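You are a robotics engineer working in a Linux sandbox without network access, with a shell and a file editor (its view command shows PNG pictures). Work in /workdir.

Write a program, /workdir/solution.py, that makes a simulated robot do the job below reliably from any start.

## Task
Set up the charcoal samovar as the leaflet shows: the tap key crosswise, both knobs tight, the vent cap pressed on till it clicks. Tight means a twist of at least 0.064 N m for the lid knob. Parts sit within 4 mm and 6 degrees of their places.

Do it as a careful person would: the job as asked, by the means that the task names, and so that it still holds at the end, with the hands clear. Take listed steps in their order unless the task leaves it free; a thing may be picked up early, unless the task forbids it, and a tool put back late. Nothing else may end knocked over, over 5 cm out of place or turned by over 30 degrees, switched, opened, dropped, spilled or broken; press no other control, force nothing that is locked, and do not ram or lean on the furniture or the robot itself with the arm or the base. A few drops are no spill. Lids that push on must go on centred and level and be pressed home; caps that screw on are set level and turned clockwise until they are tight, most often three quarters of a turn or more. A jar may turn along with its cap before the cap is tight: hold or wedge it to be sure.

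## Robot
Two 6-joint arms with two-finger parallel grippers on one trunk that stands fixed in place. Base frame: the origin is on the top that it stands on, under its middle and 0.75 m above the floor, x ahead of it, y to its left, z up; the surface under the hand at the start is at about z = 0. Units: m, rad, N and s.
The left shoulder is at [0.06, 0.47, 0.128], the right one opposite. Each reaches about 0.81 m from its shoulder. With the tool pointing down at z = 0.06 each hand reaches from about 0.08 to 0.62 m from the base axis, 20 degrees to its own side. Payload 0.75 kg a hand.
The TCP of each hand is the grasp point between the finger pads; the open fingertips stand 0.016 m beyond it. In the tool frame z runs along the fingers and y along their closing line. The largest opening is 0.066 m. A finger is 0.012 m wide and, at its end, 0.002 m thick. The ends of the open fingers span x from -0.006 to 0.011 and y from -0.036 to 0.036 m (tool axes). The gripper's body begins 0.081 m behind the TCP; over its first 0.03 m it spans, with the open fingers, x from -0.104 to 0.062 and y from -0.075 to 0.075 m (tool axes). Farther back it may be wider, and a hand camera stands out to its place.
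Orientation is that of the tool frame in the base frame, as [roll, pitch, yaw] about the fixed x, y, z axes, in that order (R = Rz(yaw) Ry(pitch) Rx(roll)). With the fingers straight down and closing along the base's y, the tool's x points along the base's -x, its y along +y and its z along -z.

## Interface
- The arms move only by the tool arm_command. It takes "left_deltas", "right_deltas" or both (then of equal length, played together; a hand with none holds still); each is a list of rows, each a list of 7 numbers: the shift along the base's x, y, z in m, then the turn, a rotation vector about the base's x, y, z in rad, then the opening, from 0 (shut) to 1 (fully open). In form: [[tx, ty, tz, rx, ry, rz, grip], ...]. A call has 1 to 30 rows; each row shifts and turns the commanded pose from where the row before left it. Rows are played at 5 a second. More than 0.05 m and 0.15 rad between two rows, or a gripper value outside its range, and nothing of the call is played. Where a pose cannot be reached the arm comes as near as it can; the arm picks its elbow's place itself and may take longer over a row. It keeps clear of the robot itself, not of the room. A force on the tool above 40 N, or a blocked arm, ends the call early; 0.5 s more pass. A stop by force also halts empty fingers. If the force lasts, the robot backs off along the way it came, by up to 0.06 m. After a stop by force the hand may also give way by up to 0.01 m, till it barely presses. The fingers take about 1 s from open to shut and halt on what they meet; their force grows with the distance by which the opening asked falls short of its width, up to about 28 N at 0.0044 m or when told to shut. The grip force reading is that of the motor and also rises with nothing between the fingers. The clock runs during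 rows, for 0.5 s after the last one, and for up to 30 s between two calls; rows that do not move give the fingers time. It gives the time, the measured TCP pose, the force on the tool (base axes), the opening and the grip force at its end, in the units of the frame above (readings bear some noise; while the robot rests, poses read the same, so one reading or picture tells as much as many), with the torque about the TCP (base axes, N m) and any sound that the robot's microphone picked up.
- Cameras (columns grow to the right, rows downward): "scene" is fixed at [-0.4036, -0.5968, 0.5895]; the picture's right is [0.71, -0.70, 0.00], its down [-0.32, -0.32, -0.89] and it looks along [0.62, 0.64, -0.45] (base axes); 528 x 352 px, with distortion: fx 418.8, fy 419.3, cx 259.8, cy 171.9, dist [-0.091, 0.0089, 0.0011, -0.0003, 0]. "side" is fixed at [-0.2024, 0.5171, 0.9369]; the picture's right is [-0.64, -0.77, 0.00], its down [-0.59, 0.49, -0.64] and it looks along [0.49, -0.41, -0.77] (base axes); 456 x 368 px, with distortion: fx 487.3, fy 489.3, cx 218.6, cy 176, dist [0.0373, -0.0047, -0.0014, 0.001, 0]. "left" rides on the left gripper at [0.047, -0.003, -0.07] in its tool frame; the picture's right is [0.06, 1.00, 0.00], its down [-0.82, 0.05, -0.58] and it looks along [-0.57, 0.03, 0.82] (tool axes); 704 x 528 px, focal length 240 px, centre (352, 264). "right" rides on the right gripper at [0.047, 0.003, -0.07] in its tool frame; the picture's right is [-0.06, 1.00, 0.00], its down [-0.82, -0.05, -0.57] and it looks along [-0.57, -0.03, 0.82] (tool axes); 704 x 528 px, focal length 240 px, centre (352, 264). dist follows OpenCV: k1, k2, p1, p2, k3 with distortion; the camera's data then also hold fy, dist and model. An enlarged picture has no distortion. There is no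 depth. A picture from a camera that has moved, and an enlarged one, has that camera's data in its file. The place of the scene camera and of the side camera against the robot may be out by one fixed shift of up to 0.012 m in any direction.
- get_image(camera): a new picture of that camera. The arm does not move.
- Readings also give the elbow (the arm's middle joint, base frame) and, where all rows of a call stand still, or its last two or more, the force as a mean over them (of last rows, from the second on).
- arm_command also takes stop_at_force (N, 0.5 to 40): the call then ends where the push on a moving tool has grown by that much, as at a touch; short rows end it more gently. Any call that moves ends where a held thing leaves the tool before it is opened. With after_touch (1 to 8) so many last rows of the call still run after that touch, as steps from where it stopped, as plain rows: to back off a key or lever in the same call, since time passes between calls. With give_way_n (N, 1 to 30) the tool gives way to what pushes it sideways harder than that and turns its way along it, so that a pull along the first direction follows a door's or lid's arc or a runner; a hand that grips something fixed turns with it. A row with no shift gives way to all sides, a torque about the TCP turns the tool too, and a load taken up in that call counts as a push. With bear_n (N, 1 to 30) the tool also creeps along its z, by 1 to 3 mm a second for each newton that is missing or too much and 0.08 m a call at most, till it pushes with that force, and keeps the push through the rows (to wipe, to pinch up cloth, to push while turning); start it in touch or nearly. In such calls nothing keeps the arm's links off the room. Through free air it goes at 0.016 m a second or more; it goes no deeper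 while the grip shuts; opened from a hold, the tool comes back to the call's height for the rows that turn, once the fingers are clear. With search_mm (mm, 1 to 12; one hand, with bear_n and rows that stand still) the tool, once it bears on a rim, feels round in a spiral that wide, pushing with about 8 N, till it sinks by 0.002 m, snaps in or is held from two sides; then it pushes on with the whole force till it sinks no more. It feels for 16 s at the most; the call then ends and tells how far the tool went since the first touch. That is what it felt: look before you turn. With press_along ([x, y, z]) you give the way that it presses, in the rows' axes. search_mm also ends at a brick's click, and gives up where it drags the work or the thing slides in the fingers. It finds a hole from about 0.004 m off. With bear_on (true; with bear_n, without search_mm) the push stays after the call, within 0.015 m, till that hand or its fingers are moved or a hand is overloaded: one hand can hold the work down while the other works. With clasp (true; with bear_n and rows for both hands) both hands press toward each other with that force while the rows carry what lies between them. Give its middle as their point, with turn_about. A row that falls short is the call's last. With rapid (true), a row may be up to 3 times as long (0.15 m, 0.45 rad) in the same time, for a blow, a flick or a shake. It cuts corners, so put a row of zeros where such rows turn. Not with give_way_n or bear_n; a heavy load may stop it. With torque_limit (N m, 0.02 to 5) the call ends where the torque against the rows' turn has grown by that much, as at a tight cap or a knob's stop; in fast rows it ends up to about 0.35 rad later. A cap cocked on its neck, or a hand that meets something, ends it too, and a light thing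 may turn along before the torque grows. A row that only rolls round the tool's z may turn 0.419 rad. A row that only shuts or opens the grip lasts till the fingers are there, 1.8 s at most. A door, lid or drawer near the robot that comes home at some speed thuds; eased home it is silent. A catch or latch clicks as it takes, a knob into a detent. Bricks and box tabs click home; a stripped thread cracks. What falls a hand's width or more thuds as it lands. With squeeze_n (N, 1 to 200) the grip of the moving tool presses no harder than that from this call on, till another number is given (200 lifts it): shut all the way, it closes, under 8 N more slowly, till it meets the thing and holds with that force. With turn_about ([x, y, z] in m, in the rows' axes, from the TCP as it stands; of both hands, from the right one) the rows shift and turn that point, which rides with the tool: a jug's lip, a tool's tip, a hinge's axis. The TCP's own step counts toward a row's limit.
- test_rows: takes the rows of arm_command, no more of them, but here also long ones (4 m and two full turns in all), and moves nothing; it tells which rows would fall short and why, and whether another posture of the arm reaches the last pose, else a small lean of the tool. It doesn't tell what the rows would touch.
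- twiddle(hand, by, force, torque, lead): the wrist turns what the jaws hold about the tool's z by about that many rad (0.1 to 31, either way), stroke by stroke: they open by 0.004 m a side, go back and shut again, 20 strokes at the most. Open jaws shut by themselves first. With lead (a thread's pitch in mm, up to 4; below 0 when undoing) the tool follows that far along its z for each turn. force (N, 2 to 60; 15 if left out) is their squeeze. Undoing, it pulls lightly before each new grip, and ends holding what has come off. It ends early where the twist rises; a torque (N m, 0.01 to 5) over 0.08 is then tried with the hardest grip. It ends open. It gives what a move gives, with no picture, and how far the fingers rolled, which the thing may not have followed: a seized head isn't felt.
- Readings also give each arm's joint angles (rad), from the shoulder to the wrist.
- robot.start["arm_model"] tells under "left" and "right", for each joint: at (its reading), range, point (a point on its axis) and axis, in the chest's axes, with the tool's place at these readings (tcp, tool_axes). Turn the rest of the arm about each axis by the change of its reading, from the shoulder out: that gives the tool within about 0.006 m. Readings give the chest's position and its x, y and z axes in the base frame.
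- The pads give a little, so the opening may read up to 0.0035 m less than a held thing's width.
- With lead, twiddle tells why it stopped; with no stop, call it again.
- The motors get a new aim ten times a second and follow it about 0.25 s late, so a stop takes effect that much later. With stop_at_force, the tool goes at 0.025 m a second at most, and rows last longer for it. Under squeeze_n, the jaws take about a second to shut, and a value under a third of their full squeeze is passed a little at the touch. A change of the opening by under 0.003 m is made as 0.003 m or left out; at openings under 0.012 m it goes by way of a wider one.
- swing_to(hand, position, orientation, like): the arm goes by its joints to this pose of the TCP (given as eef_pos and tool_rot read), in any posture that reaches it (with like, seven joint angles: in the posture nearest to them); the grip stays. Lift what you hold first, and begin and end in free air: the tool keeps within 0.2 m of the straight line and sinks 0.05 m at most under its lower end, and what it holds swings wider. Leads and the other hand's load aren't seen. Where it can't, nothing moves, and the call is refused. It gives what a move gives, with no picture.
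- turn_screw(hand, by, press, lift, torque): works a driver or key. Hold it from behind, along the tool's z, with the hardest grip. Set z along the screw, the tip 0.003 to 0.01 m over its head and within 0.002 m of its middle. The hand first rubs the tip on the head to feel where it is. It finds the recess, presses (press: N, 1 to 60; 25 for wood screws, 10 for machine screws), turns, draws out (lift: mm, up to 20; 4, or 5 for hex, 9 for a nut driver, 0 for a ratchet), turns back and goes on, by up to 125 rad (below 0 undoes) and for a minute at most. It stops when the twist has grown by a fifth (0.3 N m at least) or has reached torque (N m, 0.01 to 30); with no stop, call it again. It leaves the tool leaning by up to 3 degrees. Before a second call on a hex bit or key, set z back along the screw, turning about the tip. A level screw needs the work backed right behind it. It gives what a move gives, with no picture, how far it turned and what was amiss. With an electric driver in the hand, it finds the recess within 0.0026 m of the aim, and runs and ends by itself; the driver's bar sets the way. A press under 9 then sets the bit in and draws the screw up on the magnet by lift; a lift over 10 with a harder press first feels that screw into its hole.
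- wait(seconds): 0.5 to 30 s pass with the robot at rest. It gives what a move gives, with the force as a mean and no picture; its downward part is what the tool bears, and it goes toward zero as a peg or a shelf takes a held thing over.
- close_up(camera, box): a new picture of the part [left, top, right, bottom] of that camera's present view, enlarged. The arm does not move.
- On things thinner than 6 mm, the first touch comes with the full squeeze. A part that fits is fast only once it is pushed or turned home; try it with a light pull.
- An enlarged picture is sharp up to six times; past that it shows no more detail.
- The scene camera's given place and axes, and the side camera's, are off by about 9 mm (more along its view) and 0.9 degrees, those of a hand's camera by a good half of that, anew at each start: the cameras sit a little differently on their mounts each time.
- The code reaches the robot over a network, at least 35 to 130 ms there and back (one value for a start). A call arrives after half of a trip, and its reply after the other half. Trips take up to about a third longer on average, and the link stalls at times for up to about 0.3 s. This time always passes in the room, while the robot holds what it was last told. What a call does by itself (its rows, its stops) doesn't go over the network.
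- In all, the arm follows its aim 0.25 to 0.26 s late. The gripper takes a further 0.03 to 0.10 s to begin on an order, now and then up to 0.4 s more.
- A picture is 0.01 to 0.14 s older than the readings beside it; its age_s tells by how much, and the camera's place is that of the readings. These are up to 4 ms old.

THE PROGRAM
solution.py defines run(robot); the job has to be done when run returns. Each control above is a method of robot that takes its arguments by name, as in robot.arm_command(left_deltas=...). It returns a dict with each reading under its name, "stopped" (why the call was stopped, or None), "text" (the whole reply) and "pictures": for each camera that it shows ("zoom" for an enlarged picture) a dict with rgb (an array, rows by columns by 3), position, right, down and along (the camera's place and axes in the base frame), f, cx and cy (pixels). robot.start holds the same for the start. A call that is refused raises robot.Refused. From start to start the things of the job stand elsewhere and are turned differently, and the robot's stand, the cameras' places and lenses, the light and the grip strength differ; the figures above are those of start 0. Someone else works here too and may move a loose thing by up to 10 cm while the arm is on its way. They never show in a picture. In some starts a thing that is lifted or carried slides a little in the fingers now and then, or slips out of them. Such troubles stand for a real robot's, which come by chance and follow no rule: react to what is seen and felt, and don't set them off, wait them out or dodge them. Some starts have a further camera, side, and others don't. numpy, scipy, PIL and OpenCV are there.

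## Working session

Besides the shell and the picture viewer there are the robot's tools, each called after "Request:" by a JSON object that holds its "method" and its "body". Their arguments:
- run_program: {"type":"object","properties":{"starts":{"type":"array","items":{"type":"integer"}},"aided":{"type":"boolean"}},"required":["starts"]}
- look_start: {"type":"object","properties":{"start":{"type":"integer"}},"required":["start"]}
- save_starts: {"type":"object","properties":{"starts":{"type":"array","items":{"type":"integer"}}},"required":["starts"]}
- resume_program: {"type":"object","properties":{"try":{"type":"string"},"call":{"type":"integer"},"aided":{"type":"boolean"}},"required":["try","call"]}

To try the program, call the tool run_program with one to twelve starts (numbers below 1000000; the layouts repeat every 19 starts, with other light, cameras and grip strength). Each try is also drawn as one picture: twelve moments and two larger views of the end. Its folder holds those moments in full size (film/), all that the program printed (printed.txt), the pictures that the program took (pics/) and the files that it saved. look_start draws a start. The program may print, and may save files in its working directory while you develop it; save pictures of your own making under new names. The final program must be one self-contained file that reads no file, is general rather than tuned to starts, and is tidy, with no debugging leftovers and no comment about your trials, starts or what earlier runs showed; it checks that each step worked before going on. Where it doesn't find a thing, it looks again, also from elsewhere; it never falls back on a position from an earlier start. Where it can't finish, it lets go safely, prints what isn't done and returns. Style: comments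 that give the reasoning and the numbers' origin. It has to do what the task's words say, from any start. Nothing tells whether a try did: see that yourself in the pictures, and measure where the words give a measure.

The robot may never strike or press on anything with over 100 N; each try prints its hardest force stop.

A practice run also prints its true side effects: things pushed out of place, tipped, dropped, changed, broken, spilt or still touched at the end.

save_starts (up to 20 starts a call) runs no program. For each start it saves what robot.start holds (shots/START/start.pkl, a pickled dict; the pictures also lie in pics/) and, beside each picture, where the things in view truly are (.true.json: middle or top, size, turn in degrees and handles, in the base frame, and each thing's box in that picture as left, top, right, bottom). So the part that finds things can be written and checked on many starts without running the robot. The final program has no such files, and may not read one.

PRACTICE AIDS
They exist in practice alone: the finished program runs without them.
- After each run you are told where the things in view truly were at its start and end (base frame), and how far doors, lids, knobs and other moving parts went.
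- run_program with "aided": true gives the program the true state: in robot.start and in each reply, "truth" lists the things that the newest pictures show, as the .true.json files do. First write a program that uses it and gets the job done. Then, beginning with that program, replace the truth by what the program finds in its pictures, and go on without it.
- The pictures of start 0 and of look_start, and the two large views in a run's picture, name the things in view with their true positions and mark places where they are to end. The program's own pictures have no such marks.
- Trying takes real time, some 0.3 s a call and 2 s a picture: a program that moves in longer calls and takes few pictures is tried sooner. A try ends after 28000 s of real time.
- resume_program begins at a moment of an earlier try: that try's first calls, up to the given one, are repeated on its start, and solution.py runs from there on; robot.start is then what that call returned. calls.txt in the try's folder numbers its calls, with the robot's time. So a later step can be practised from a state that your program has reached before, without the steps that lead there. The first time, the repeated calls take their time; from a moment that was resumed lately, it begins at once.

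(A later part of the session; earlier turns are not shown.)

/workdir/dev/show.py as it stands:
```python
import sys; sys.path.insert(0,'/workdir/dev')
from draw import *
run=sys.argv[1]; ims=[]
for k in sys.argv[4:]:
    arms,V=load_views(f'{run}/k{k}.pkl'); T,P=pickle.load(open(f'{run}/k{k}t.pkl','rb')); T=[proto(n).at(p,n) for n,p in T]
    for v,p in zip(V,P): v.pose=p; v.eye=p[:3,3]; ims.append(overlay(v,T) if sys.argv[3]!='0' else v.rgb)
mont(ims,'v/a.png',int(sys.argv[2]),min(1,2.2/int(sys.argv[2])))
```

```bash
cd /workdir; cat runs/035_start4/printed.txt | cut -c1-170 | head -120
```

```text
Done: find the parts
saved s1 at call 168 t 277.5
tap key left True 1.04 lean 0.0 [66. 66.]
 sight tap key [-0.1 -0.  -0.3 -5.2  1.8  0.1] 0.79
 at [ 0.2 -0.1  2.  -0.3 -5.5  2.2]
 gap 33.0
 locate tap key [  0.3  -1.5   1.  -47.   -9.5   1.7] 0.78 base 0.64
 hover [-0.   0.6  0.  12.7  3.4 -2.1]
 down True [  0.    1.   -0.4 -23.4  -1.1   2.6]
 locate tap key [-2.2  0.2 -1.4 18.9 26.8  4.7] 0.75 base 0.72
 miss [-0.6  0.6 -1.8 34.7 30.6  0.2]
 locate tap key [  1.9  -0.3  -0.9 -35.2 -30.9  -5.4] 0.76 base 0.61
check tap key [-0.1 -0.2 -2.2] 0.51 -0.6
Done: put the tap key in crosswise
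saved s2 at call 263 t 435.2
ring lid left True 4.19 lean 30.0 [66. 66.]
 sight ring lid [-0.1 -0.1 -0.2 -4.   2.4  2.6] 0.64
 at [-0.4  0.6  0.5 -2.1  1.7 -1.3]
 gap 55.6
 locate ring lid [  0.5  -0.8  -1.1  -8.1   0.7 -36.4] 0.57 base 0.54
 hover [-0.3  0.   0.9 -7.2 -2.6  1.4]
 down False [ -0.2   1.6  -0.8 -40.7 -26.8  -0.2]
 locate ring lid [ -0.3   0.7  -0.1 -56.5 -24.3  25.4] 0.67 base 0.65
 miss [  0.1  -1.8   0.8 -10.1   4.2  25.4]
 locate ring lid [ 0.5  1.1 -0.6 -4.7 -3.1 -2.4] 0.7 base 0.6
check ring lid [ 0.3 -0.5  0.2] 0.32 1.51
Done: put the ring lid on
saved s3 at call 364 t 611.2
first knob right True 1.18 lean 5.0 [55. 55.]
 sight first knob [-1.   0.  -1.3 -0.3 -1.1  0. ] 0.72
 at [ 0.3 -0.2  2.2 16.2  0.2 -2.7]
 gap 23.5
 locate first knob [-0.1 -1.6  1.2 -1.   7.2 -0. ] 0.7 base 0.86
 hover [ -0.5  -0.5   0.4  17.2 -10.8  -2.3]
 down False [ -1.1  -0.5  -0.6  24.3 -12.5   0.2]
 locate first knob [ -0.2   1.    0.6  -2.3 -39.8   0.8] 0.65 base 0.79
 miss [   1.1   -0.     0.5  -12.9  -34.4 -788.2]
 locate first knob [-0.4  0.2 -1.1 29.1 20.3  0.4] 0.78 base 0.83
 lid turned 1.09
check first knob [-0.   0.2 -0. ] 0.43 0
 sight samovar [  0.4  -1.9  -0.1 -12.   -3.    7.4] 0.52
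 at [-0.1 -0.  -0.3 -3.9  4.1 -3.6]
 gap 15.7
 sight first knob [ 1.7  0.2 -0.3  1.2  1.8  0. ] 0.77
  stroke 477 1.59 0.02 False [ 0.7 -0.4  0.5] [ 0.2 -1.9 -0.3] 0.41 23.4
  stroke 486 1.59 0.01 False [-0.7 -0.6 -1.8] [-0.4 -1.6 -1.7] 0.66 23.4
  stroke 495 1.59 0.03 False [-0.7 -1.3 -1.2] [-1.3 -2.6 -1.6] 0.51 23.4
  stroke 506 1.59 0.04 False [-0.3 -0.9 -1.4] [ 0.5 -1.3 -1.6] 0.97 23.4
  stroke 515 1.6 0.03 False [ 0.1 -0.2 -1.4] [ 1.2 -0.7 -2.3] 1.07 23.4
  stroke 527 1.59 0.02 False [-1.4 -1.7 -1.3] [-0.9 -2.8 -1.6] 0.76 23.4
  stroke 535 1.59 0.01 False [-1.2 -0.2 -1.5] [ 0.3 -0.6 -2. ] 0.8 23.4
  stroke 543 1.59 0.06 False [-1.5 -0.4 -1.6] [-0.5 -1.  -2.4] 0.93 23.4
  stroke 553 1.59 0.06 False [ 0.4 -1.  -1.4] [ 0.7 -0.9 -2.1] 0.86 23.4
  stroke 567 1.59 0.05 False [-0.7 -0.3 -2.2] [ 0.4 -0.9 -2.3] 0.8 23.4
  stroke 575 1.58 0.03 False [-0.2 -0.1 -2.4] [ 0.7 -0.8 -3.1] 1.01 23.4
  stroke 586 1.59 0.04 False [ 0.5 -0.1 -3.8] [ 1.3 -1.1 -4.2] 0.76 23.4
  stroke 596 1.59 0.08 False [-0.2 -0.6 -2.2] [-0.1 -2.1 -2.8] 0.75 23.2
  stroke 605 1.59 0.05 False [-1.  -1.6 -0.4] [-0.7 -2.2 -1.7] 0.49 23.4
  stroke 613 1.58 0.02 False [-1.3 -0.4 -1.3] [-1.2 -1.7 -1.7] 0.7 23.4
  stroke 623 1.24 -0.15 True [-0.9 -1.  -1.1] [-1.2 -1.2 -1.1] 0.73 23.4
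  stroke 631 0.19 -0.18 True [ 0.2 -0.2 -1.6] [ 0.3  0.1 -1.9] 0.23 23.2
 locate first knob [ 1.6 -0.8 -3.3 -0.2 -2.  -0. ] 0.8 base 0.85
 lid turned 1.28
check first knob [-0.   0.2 -3.3] 0.54 0
Done: screw the first knob tight
saved s4 at call 654 t 1143.1
second knob right True 1.7 lean 25.0 [55. 55.]
 sight second knob [-0.1  0.2 -0.7 -0.7  0.4 -0. ] 0.73
 at [-0.2  0.5 -0.6 -1.7 -0.8  0.3]
 gap 23.2
 locate second knob [-0.1  0.2  0.4 -4.5  0.1  0. ] 0.65 base 0.78
 hover [ -1.   -0.6   0.7   7.5 -10.3  -7.4]
 down True [ -0.9   0.4   0.4  11.  -22.6 -14.2]
 locate second knob [  0.3   0.7   0.1  -0.5 -15.5   0.1] 0.74 base 0.8
 miss [   1.4    0.2   -0.1   -7.9   10.4 1324.9]
 locate second knob [  0.6  -1.5  -0.3   7.1 -14.3   0.1] 0.77 base 0.81
 lid turned -1.99
check second knob [ 0.  -0.1 -0.2] 0.49 0
 sight samovar [ 0.1  2.7  0.2 14.  -3.8  4.3] 0.49
 at [-0.1  0.9  0.1  3.  -0.1 -8.9]
 gap 15.7
 sight second knob [ 0.2 -0.1 -0.6  0.2  0.5  0. ] 0.65
  stroke 778 1.7 0.05 False [-0.4 -0.5 -0.6] [-1.5 -0.1 -2.1] 4.19 23.5
  stroke 785 1.7 0.01 False [0.7 0.  2.1] [-1.8 -0.2  0.4] 4.37 23.5
  stroke 792 1.7 0.08 False [ 0.9 -0.8 -0.7] [-3.  -1.7 -3.9] 3.7 23.5
  stroke 799 1.7 0.04 False [ 1.2 -2.4 -1.7] [-0.1 -1.5 -3.7] 4.18 23.2
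  stroke 811 1.7 0.07 False [0.3 0.2 2.3] [-2.4  1.2  1. ] 4.37 23.5
  stroke 825 1.7 0.07 False [-2.3  1.   3.3] [-3.7  1.4 -0.9] 5.14 23.5
  stroke 836 1.7 0.06 False [-1.5  0.9 -2.3] [-2.6  1.  -4.3] 5.84 23.4
  stroke 844 1.7 0.06 False [-1.5  0.7 -3.7] [-1.5  1.1 -5.7] 6.18 23.5
  stroke 853 1.7 0.04 False [-1.   0.2 -3. ] [-1.7  0.7 -4.6] 6.47 23.5
  stroke 867 1.7 0.0 False [-1.   0.2 -4.5] [-2.4  0.7 -6.2] 6.09 23.4
  stroke 875 1.7 0.03 False [-0.4  0.5 -2.8] [-2.2  0.8 -4.7] 6.13 23.7
  stroke 884 1.7 0.04 False [ 0.5 -0.2 -0.5] [-1.7 -0.3 -2.3] 5.08 23.5
  stroke 891 1.7 0.07 False [-0.  -0.1 -1.3] [-1.3  0.2 -3.1] 5.01 23.5
  stroke 898 1.7 0.01 False [-0.7  0.4 -0.2] [-1.1  0.8 -2. ] 4.87 23.7
  stroke 910 1.02 -0.08 True [-0.3 -1.   1.8] [-3.1 -0.7  0.3] 5.0 23.4
  stroke 922 0.44 -0.07 True [-1.1 -0.5  0.7] [-1.7  0.3 -0.3] 4.99 23.4
 locate second knob [-1.1  0.4 -3.4  6.3 -6.3  0.1] 0.73 base 0.83
 lid turned 2.48
check second knob [ 0.   0.  -3.4] 0.78 0
Done: screw the second knob tight
saved s5 at call 945 t 1707.9
 locate ring lid [-0.5  0.6 -0.1 -2.5  0.5  8.4] 0.68 base 0.58
check ring lid [-0.6  0.4  0.2] 0.7 5.01
swivel right 3.64 lean 15.0 [66. 66.]
 sight ring lid [-0.5  0.8  0.2  1.9 -1.7 -3.2] 0.66
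 at [ 0.1  0.4  0.2  3.4  1.5 -0.5]
 gap 55.6
 locate ring lid [ -0.7  -1.1  -0.9   0.6 -12.1   5.5] 0.62 base 0.56
check ring lid [-1.6 -0.  -0.7] 0.61 1.11
Done: set the ring lid straight
saved s6 at call 992 t 1803.0
vent cap right True 3.74 lean 45.0 [46.9 46.9]
 sight vent cap [ 0.1 -0.3 -0.1  0.4 -1.3 -0.8] 0.87
 at [ 0.2  0.   0.2 -2.   0.  -5.3]
 gap 15.5
 locate vent cap [ -1.4   0.6   1.  -23.4 -22.2   0.1] 0.82 base 0.78
 hover [  0.5  -0.7  -0.1  24.8 -14.2  18.2]
 down False [  0.1  -0.1  -7.   39.7 -12.7  23.9]
```

```bash
cd /workdir; python3 dev/show.py runs/035_start1 4 1 1 2 3 4 | tail -3
```

```text
(no output)
```

View /workdir/v/a.png

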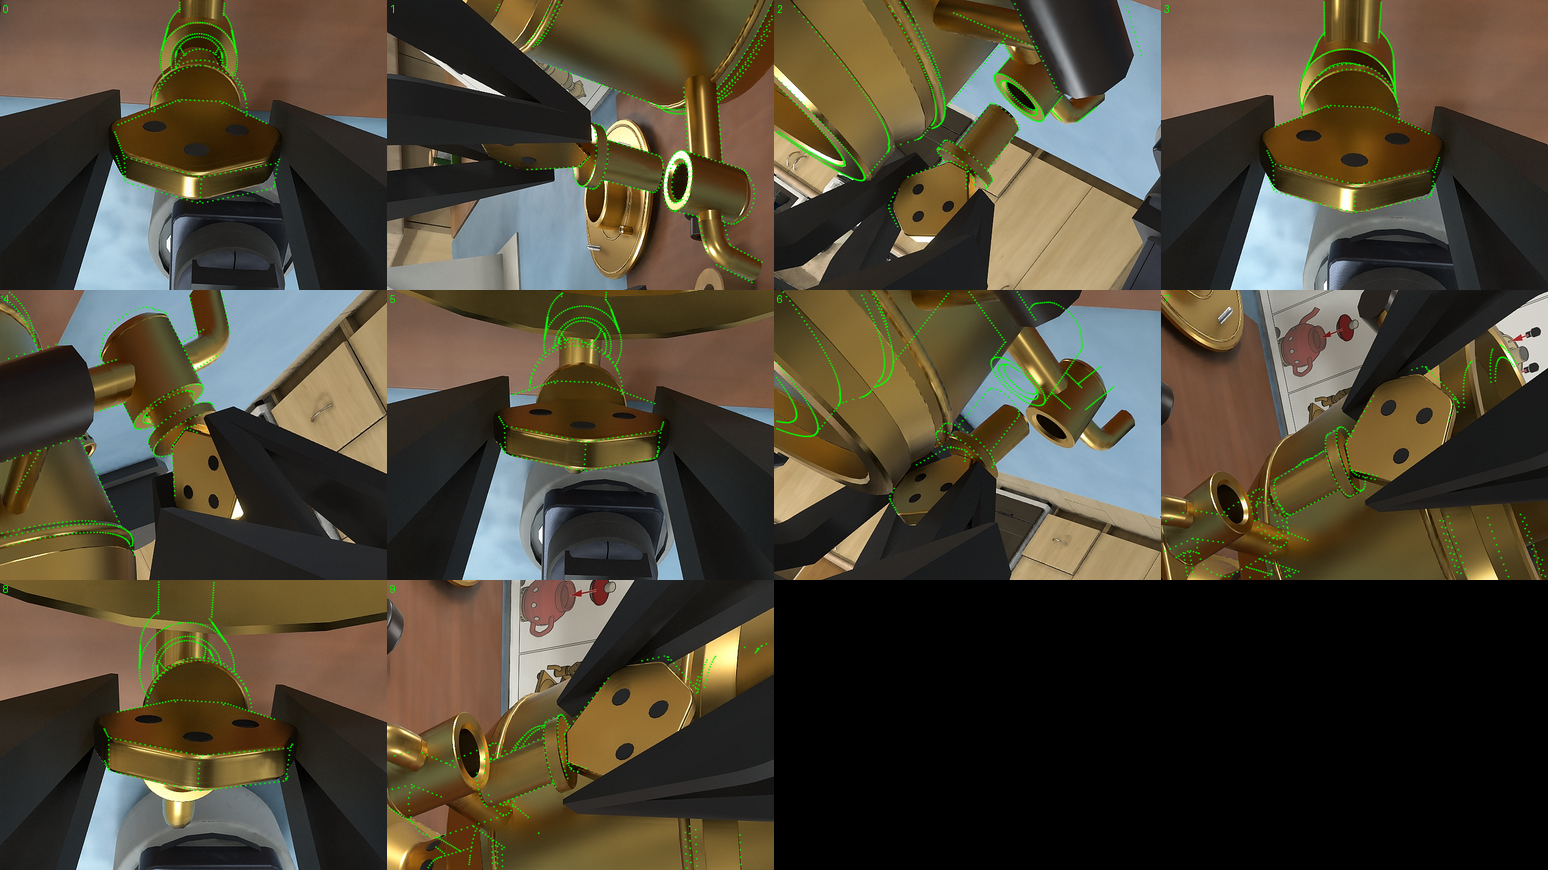

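```bash
cd /workdir; ls; wc -l src/*.py dev/*.py
```

```text
dev
mont.py
pics
runs
shots
solution.py
src
start0
v
   188 src/a_arm.py
   156 src/b_motion.py
   193 src/c_shapes.py
    72 src/d_parts.py
   382 src/e_vision.py
   116 src/f_world.py
   212 src/g_eyes.py
   186 src/h_plans.py
   232 src/i_hands.py
   135 src/j_job.py
    40 dev/cal1.py
    30 dev/cal2.py
    52 dev/cal3.py
    31 dev/coll.py
    35 dev/design.py
    77 dev/devlib.py
    34 dev/draw.py
    35 dev/errfit.py
    31 dev/errfit2.py
    30 dev/kin.py
    30 dev/look.py
    10 dev/old.py
    29 dev/plantest.py
    40 dev/refine.py
    14 dev/rings.py
    61 dev/sfm.py
     7 dev/show.py
    20 dev/shp.py
    32 dev/vw.py
    40 dev/x0.py
  2550 total
```

```bash
cd /workdir; cat src/a_arm.py src/b_motion.py
```

```text
import contextlib
import copy
import itertools

import cv2
import numpy as np
from scipy.optimize import least_squares
from scipy.spatial import ConvexHull
from scipy.spatial.transform import Rotation

MM = 1e-3
DEG = np.pi / 180
UP = np.array([0.0, 0.0, 1.0])
DOWN = np.diag([-1.0, 1.0, -1.0, 1.0])  # fingers straight down, closing along y
FULL_GAP = 0.066


class Trouble(Exception):
    """A step went wrong in a way that a fresh look and another try may mend."""


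# ---------------------------------------------------------------- poses (4 x 4 matrices)

def shift(*p):
    T = np.eye(4)
    T[:3, 3] = p if len(p) == 3 else p[0]
    return T


def turn(vector):
    T = np.eye(4)
    T[:3, :3] = Rotation.from_rotvec(vector).as_matrix()
    return T


def about(axis, angle):
    """The turn about the x, y or z axis (0, 1, 2); many angles give many poses."""
    angle = np.asarray(angle, float)
    T = np.zeros(angle.shape + (4, 4))
    i, j = (axis + 1) % 3, (axis + 2) % 3
    T[..., axis, axis] = T[..., 3, 3] = 1
    T[..., i, i] = T[..., j, j] = np.cos(angle)
    T[..., j, i], T[..., i, j] = np.sin(angle), -np.sin(angle)
    return T


def inv(T):
    return np.linalg.inv(T)


def apply(T, points):
    return np.asarray(points, float) @ T[:3, :3].T + T[:3, 3]


def unit(v):
    return v / np.maximum(np.linalg.norm(v, axis=-1, keepdims=True), 1e-12)


def wrap(angle):
    return (angle + np.pi) % (2 * np.pi) - np.pi


def between(A, B):
    """The shift and the rotation vector that take pose A to pose B, in base axes."""
    rotation = Rotation.from_matrix(B[..., :3, :3] @ np.swapaxes(A[..., :3, :3], -1, -2))
    return np.concatenate([B[..., :3, 3] - A[..., :3, 3], rotation.as_rotvec()], -1)


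def moved(T, step):
    """The converse of between."""
    return shift(T[:3, 3] + step[:3]) @ turn(step[3:]) @ shift(-T[:3, 3]) @ T


def aligning(a, b):
    """The shortest turn that takes direction a to direction b."""
    axis = np.cross(a, b)
    if np.linalg.norm(axis) < 1e-9:
        axis = np.cross(a, [0.6, 0.8, 0.01])
    return turn(unit(axis) * np.arccos(np.clip(unit(a) @ unit(b), -1, 1)))


def tilt_of(T):
    return np.arccos(np.clip(T[2, 2], -1, 1))


def yaw_of(T):
    return np.arctan2(T[1, 0] - T[0, 1], T[0, 0] + T[1, 1])


# ---------------------------------------------------------------- one arm

class Arm:
    """Kinematics of one arm, as its motors read (nominal) and as it truly stands (tool)."""

    # Half the width of the band in which a joint's friction holds it against its motor (rad),
    # measured by stepping each joint's aim to and fro.
    STICTION = np.array([2.5, 16, 7, 4.5, 5.5, 4.5]) * 1e-3
    STIFFNESS = np.array([43, 265, 227, 10, 37, 13])  # N m/rad
    # The hand cameras' stated places in the tool frame, with more digits than the data sheet's.
    CAMERA = {"left": shift(0.0473, -0.0028, -0.0700) @ turn([-0.4908, -0.4618, 1.4599]),
              "right": shift(0.0473, 0.0030, -0.0704) @ turn([-0.4695, -0.4983, 1.5747])}

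    def __init__(self, name, start):
        self.name = name
        model = start["arm_model"][name]
        joints = [0, 1, 3, 4, 5, 6]  # the third of the seven listed joints is rigid
        point, at = np.array(model["point"]), np.array(model["at"])
        # One arm is the other's mirror image: its waist and both rolls count the other way.
        mirror = np.sign(model["axis"][0][2])
        self.signs = np.array([mirror, 1, 1, mirror, 1, mirror])
        self.mirror = np.where([1, 0, 0, 1, 0, 1], np.sign(point[1][1]), 1)
        self.shoulder = point[1] + start["chest position"]
        upper = point[3] - point[1]
        self.upper = np.linalg.norm(upper)
        self.crank = np.arctan2(upper @ np.cross(model["axis"][1], UP), upper[2]) - at[1]
        self.fore = np.linalg.norm(point[5] - point[3])
        self.hand = np.linalg.norm(model["tcp"] - point[5])
        # Stay off the stops, and off the straight elbow and wrist, where a pose no longer
        # tells the joints where to go.
        self.low, self.high = (np.array(model["range"])[joints] + [0.09, -0.09]).T
        self.low[2], self.low[4] = self.crank + 0.2, 0.2
        self.errors = np.zeros(17)
        self.cast = np.zeros(3)    # of its camera's colours
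        self.read(start)
        self.aim = self.q.copy()   # the joint angles that the motors are told
        self.sure = False          # whether that is known exactly
        self.slack = np.zeros(6)   # where each aim lies in its friction band, -1 to 1
        self.opening = 1.0
        self.held = None

    def chain(self, q):
        """Frames of the elbow, the wrist and the tool for one or many sets of joint angles."""
        q = np.moveaxis(np.asarray(q), -1, 0)
        elbow = (shift(self.shoulder) @ about(2, q[0]) @ about(1, q[1] + self.crank)
                 @ shift(0, 0, self.upper))
        wrist = elbow @ about(1, q[2] - self.crank) @ shift(0, 0, self.fore) @ about(2, q[3])
        return elbow, wrist, wrist @ about(1, q[4]) @ about(2, q[5]) @ shift(0, 0, self.hand)

    def nominal(self, q):
        return self.chain(q)[2]

    def base(self, errors):
        return (shift(self.shoulder + errors[12:15]) @ turn([*errors[15:17], 0])
                @ shift(-self.shoulder))

    def tool(self, q=None, errors=None):
        """The true tool pose. errors: 6 joint zeros, 6 of the camera's mount, 5 of the base."""
        errors = self.errors if errors is None else errors
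        return self.base(errors) @ self.nominal((self.q if q is None else q) + errors[:6])

    def mount(self, errors=None):
        errors = self.errors if errors is None else errors
        return moved(self.CAMERA[self.name], errors[6:12])

    def solve(self, T):
        """Joint angles for one or many true tool poses; NaN where out of reach."""
        T = inv(self.base(self.errors)) @ T
        x, y, z = np.moveaxis(T[..., :3, 3] - self.hand * T[..., :3, 2] - self.shoulder, -1, 0)
        waist, out = np.arctan2(y, x), np.hypot(x, y)
        cosine = (out ** 2 + z ** 2 - self.upper ** 2 - self.fore ** 2) / (2 * self.upper * self.fore)
        bend = np.arccos(np.clip(cosine, -1, 1))
        lean = np.arctan2(out, z) - np.arctan2(self.fore * np.sin(bend),
                                               self.upper + self.fore * np.cos(bend))
        M = about(1, -lean - bend) @ about(2, -waist) @ T
        q = np.stack([waist, lean - self.crank, bend + self.crank,
                      np.arctan2(M[..., 1, 2], M[..., 0, 2]), np.arccos(np.clip(M[..., 2, 2], -1, 1)),
                      np.arctan2(M[..., 2, 1], -M[..., 2, 0])], -1) - self.errors[:6]
        return np.where(((q >= self.low) & (q <= self.high)).all(-1, keepdims=True), q, np.nan)

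    def strain(self, q):
        """A cost for postures that leave a joint too little travel for corrections."""
        return 4 * np.maximum(0, 0.25 - np.minimum(q - self.low, self.high - q)).sum(-1)

    def jacobian(self, q, tail=np.eye(4)):
        return between(self.nominal(q) @ tail, self.nominal(q + 1e-5 * np.eye(6)) @ tail).T / 1e-5

    def refined(self, q, pose, tail=np.eye(4)):
        """Joint readings come in steps of 1.5 mrad; a reported pose is finer and mends them."""
        weight = np.array([1 / 0.15e-3] * 3 + [1 / 0.4e-3] * 3)
        J = self.jacobian(q, tail) * weight[:, None]
        miss = between(self.nominal(q) @ tail, pose) * weight
        return q + np.linalg.solve(J.T @ J + np.eye(6) / 1e-3 ** 2, J.T @ miss)

    def read(self, reply):
        pose = shift(reply[self.name + "_eef_pos"])
        pose[:3, :3] = Rotation.from_euler("xyz", reply[self.name + "_tool_rot"]).as_matrix()
        self.q = self.refined(np.delete(reply[self.name + "_joint angles"], 2) * self.signs, pose)
        self.gap = reply[self.name + "_finger_gap"]


# ---------------------------------------------------------------- moving the arms

class Body:
    """Sends motions to the robot and keeps track of what its motors were told."""

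    def __init__(self, robot):
        self.robot = robot
        self.arms = [Arm(name, robot.start) for name in ("left", "right")]
        self.reply = robot.start
        self.clicked = False

    def other(self, arm):
        return self.arms[arm is self.arms[0]]

    def call(self, control, **arguments):
        self.reply = getattr(self.robot, control)(**arguments)
        for arm in self.arms:
            arm.read(self.reply)
        self.clicked |= any(sound in self.reply["text"].partition("heard:")[2] for sound in ("snap", "click"))
        return self.reply

    def sync(self, arm):
        """Rows only add to a commanded pose that is never reported. Set it outright (in free air)."""
        T = arm.nominal(arm.aim)
        with contextlib.suppress(self.robot.Refused):
            self.call("swing_to", hand=arm.name, position=T[:3, 3].tolist(),
                      orientation=Rotation.from_matrix(T[:3, :3]).as_euler("xyz").tolist(),
                      like=np.insert(arm.aim * arm.signs, 2, 0).tolist())
            arm.sure = True

    def play(self, arm, aims, rest=0, test=False, **options):
        """Play one row for each set of joint aims, then rest for so many rows. Tells what stopped it, if anything."""
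        aims = np.vstack([arm.aim, *aims, *[aims[-1]] * rest])
        poses = arm.nominal(aims)
        rows = np.c_[between(poses[:-1], poses[1:]), np.full(len(aims) - 1, arm.opening)]
        before = arm.q
        for first in range(0, len(rows), 30):
            deltas = {arm.name + "_deltas": rows[first:first + 30].tolist()}
            if test and "fall short" in (verdict := self.robot.test_rows(**deltas)["text"]):
                return verdict
            reply = self.call("arm_command", **deltas, **options)
            arm.aim = aims[min(first + 30, len(rows))]
            # Sag and friction leave a joint up to 0.1 rad off its aim.
            astray = "out of reach" in reply["text"] or abs(arm.q - arm.aim).max() > 0.2
            if reply["stopped"] or astray:
                arm.aim, arm.slack, arm.sure = arm.q.copy(), np.zeros(6), False
                return reply["stopped"] or "it fell short"
        went = arm.q - before
        arm.slack = np.clip(arm.slack + (aims[-1] - arm.aim - went) / arm.STICTION, -1, 1)
        if len(aims) > 2 + rest:
            last = aims[-1] - aims[max(0, len(aims) - rest - 5)]
            arm.slack = np.where(abs(last) > 2 * arm.STICTION, np.sign(last), arm.slack)
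        else:
            arm.slack = np.where(abs(went) > 1.5e-3, np.sign(went), arm.slack)
        return None

    def follow(self, arm, path, speed=1.0, rest=0):
        """Go through the joint-space corners of path; speed 1 is 0.15 m/s or 0.65 rad/s."""
        corners = np.vstack([arm.aim, *path])
        dense = np.vstack([np.linspace(a, b, 30, endpoint=False)
                           for a, b in zip(corners, corners[1:])] + [corners[-1]])
        poses = arm.nominal(dense)
        steps = between(poses[:-1], poses[1:])
        cost = np.max([np.linalg.norm(steps[:, :3], axis=1) / 0.03,
                       np.linalg.norm(steps[:, 3:], axis=1) / 0.13,
                       abs(np.diff(dense, axis=0)).max(1) / 0.15], 0) / speed
        clock = np.r_[0, np.cumsum(cost + 1e-9)]
        ticks = np.linspace(0, clock[-1], int(np.ceil(clock[-1])) + 1)[1:]
        return self.play(arm, np.stack([np.interp(ticks, clock, j) for j in dense.T], 1), rest, test=True)

    def step(self, arm, step, rows):
        """Move the joints by this much. One that turns back first has its friction band to cross."""
        cross = 0.8 * np.where(step != 0, np.sign(step) - arm.slack, 0) * arm.STICTION
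        stopped = self.play(arm, arm.aim + cross + np.linspace(0, 1, rows + 1)[1:, None] * step, rest=2)
        if stopped:
            raise Trouble(f"the {arm.name} arm was stopped: {stopped}")

    def nudge(self, arm, goal, tip, slop):
        """A small step that brings the tip (a pose in the tool frame) nearer to where the goal puts it.

        Every joint that moves adds its own scatter, so only those move that are worth it, and
        none if all is as good as the slop (sideways, in height, in angle) asks. Tells if any did.
        """
        weight = 1 / np.repeat(slop, (2, 1, 3))
        miss = between(arm.tool() @ tip, goal @ tip) * weight
        J = arm.jacobian(arm.q + arm.errors[:6], tip) * weight[:, None]

        def cost(step):
            # A joint's aim comes in steps of 1.5 mrad, and its band is known to about a fifth.
            scatter = (step != 0) * (1.2e-3 + 0.2 * abs(np.sign(step) - arm.slack) * arm.STICTION + 0.1 * abs(step))
            return ((miss - J @ step) ** 2).sum() + ((J * scatter) ** 2).sum()

        steps = [np.linalg.solve((J * some).T @ (J * some) + np.eye(6) / 0.1 ** 2, (J * some).T @ miss)
                 for some in itertools.product((0, 1), repeat=6)]
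        step = min(steps, key=cost)
        if cost(step) > cost(steps[0]) - 1:
            return False
        self.step(arm, step, 1 + int(abs(step).max() / 0.015))
        return True

    def settle(self, arm, goal, tip=np.eye(4), within=0.4 * MM):
        """Come to rest at the goal: first in angle, since turning upsets the place, then in place."""
        for slop in ((3 * MM, 3 * MM, 0.4 * DEG), (within, 2 * within, 0.4 * DEG)):
            for _ in range(7):
                if not self.nudge(arm, goal, tip, slop):
                    break

    def glide(self, arm, goal, tip=np.eye(4), stride=0.012, last=2 * MM):
        """Go straight to the tool pose goal in ever shorter steps. Tells if nothing was in the way."""
        first = arm.tool() @ tip
        way = between(first, goal @ tip)
        length = max(np.linalg.norm(way[:3]), 0.1 * np.linalg.norm(way[3:]), 1e-6)
        done, stalls = 0.0, 0
        while done < length - 0.7 * last:
            ahead = min(length, done + (last if stalls else np.clip(0.5 * (length - done), last, stride)))
            pose = moved(first, way * ahead / length) @ inv(tip)
            if ahead - done > 4 * MM:
                q = arm.solve(pose)
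                if not np.isfinite(q).all():
                    raise Trouble(f"the {arm.name} arm can't reach along its line")
                self.step(arm, np.where(abs(q - arm.q) > 2e-3, q - arm.q, 0), 1 + int((ahead - done) / (6 * MM)))
            else:
                self.nudge(arm, pose, tip, (0.4 * MM, 0.4 * MM, 0.4 * DEG))
            scale = np.array([1, 1, 1, 0.1, 0.1, 0.1])
            now = length * (between(first, arm.tool() @ tip) * scale) @ (way * scale) / ((way * scale) ** 2).sum()
            stalls = stalls + 1 if now - done < 0.25 * (ahead - done) else 0
            done = now
            if stalls == 4:
                return False
        return True

    def roll(self, arm, angle, pace=0.14, **options):
        """Turn only the last joint, to this angle, by pace (rad) a row. Tells what stopped it, if anything."""
        aims = np.tile(arm.aim, (int(abs(angle - arm.aim[5]) / pace) + 2, 1))
        aims[:, 5] = np.linspace(arm.aim[5], angle, len(aims))
        slack = arm.slack
        stopped = self.play(arm, aims[1:], rest=1, **options)
        if not stopped:
            arm.slack[:5] = slack[:5]
        return stopped

    def bear(self, arm, force):
        """Push down by this much more (N): the joints are springs, so each aim moves by its share of the load."""
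        slack = arm.slack
        stopped = self.play(arm, [arm.aim - force * arm.jacobian(arm.q)[2] / arm.STIFFNESS], rest=2)
        if stopped:
            raise Trouble(f"the {arm.name} arm was stopped: {stopped}")
        arm.slack = slack

    def grip(self, arm, gap):
        """Open to this gap, or shut (0); the gap that came of it."""
        arm.opening = float(min(gap / FULL_GAP, 1))
        self.call("arm_command", **{arm.name + "_deltas": [[0.0] * 6 + [arm.opening]] * 3}, squeeze_n=28)
        return arm.gap
```

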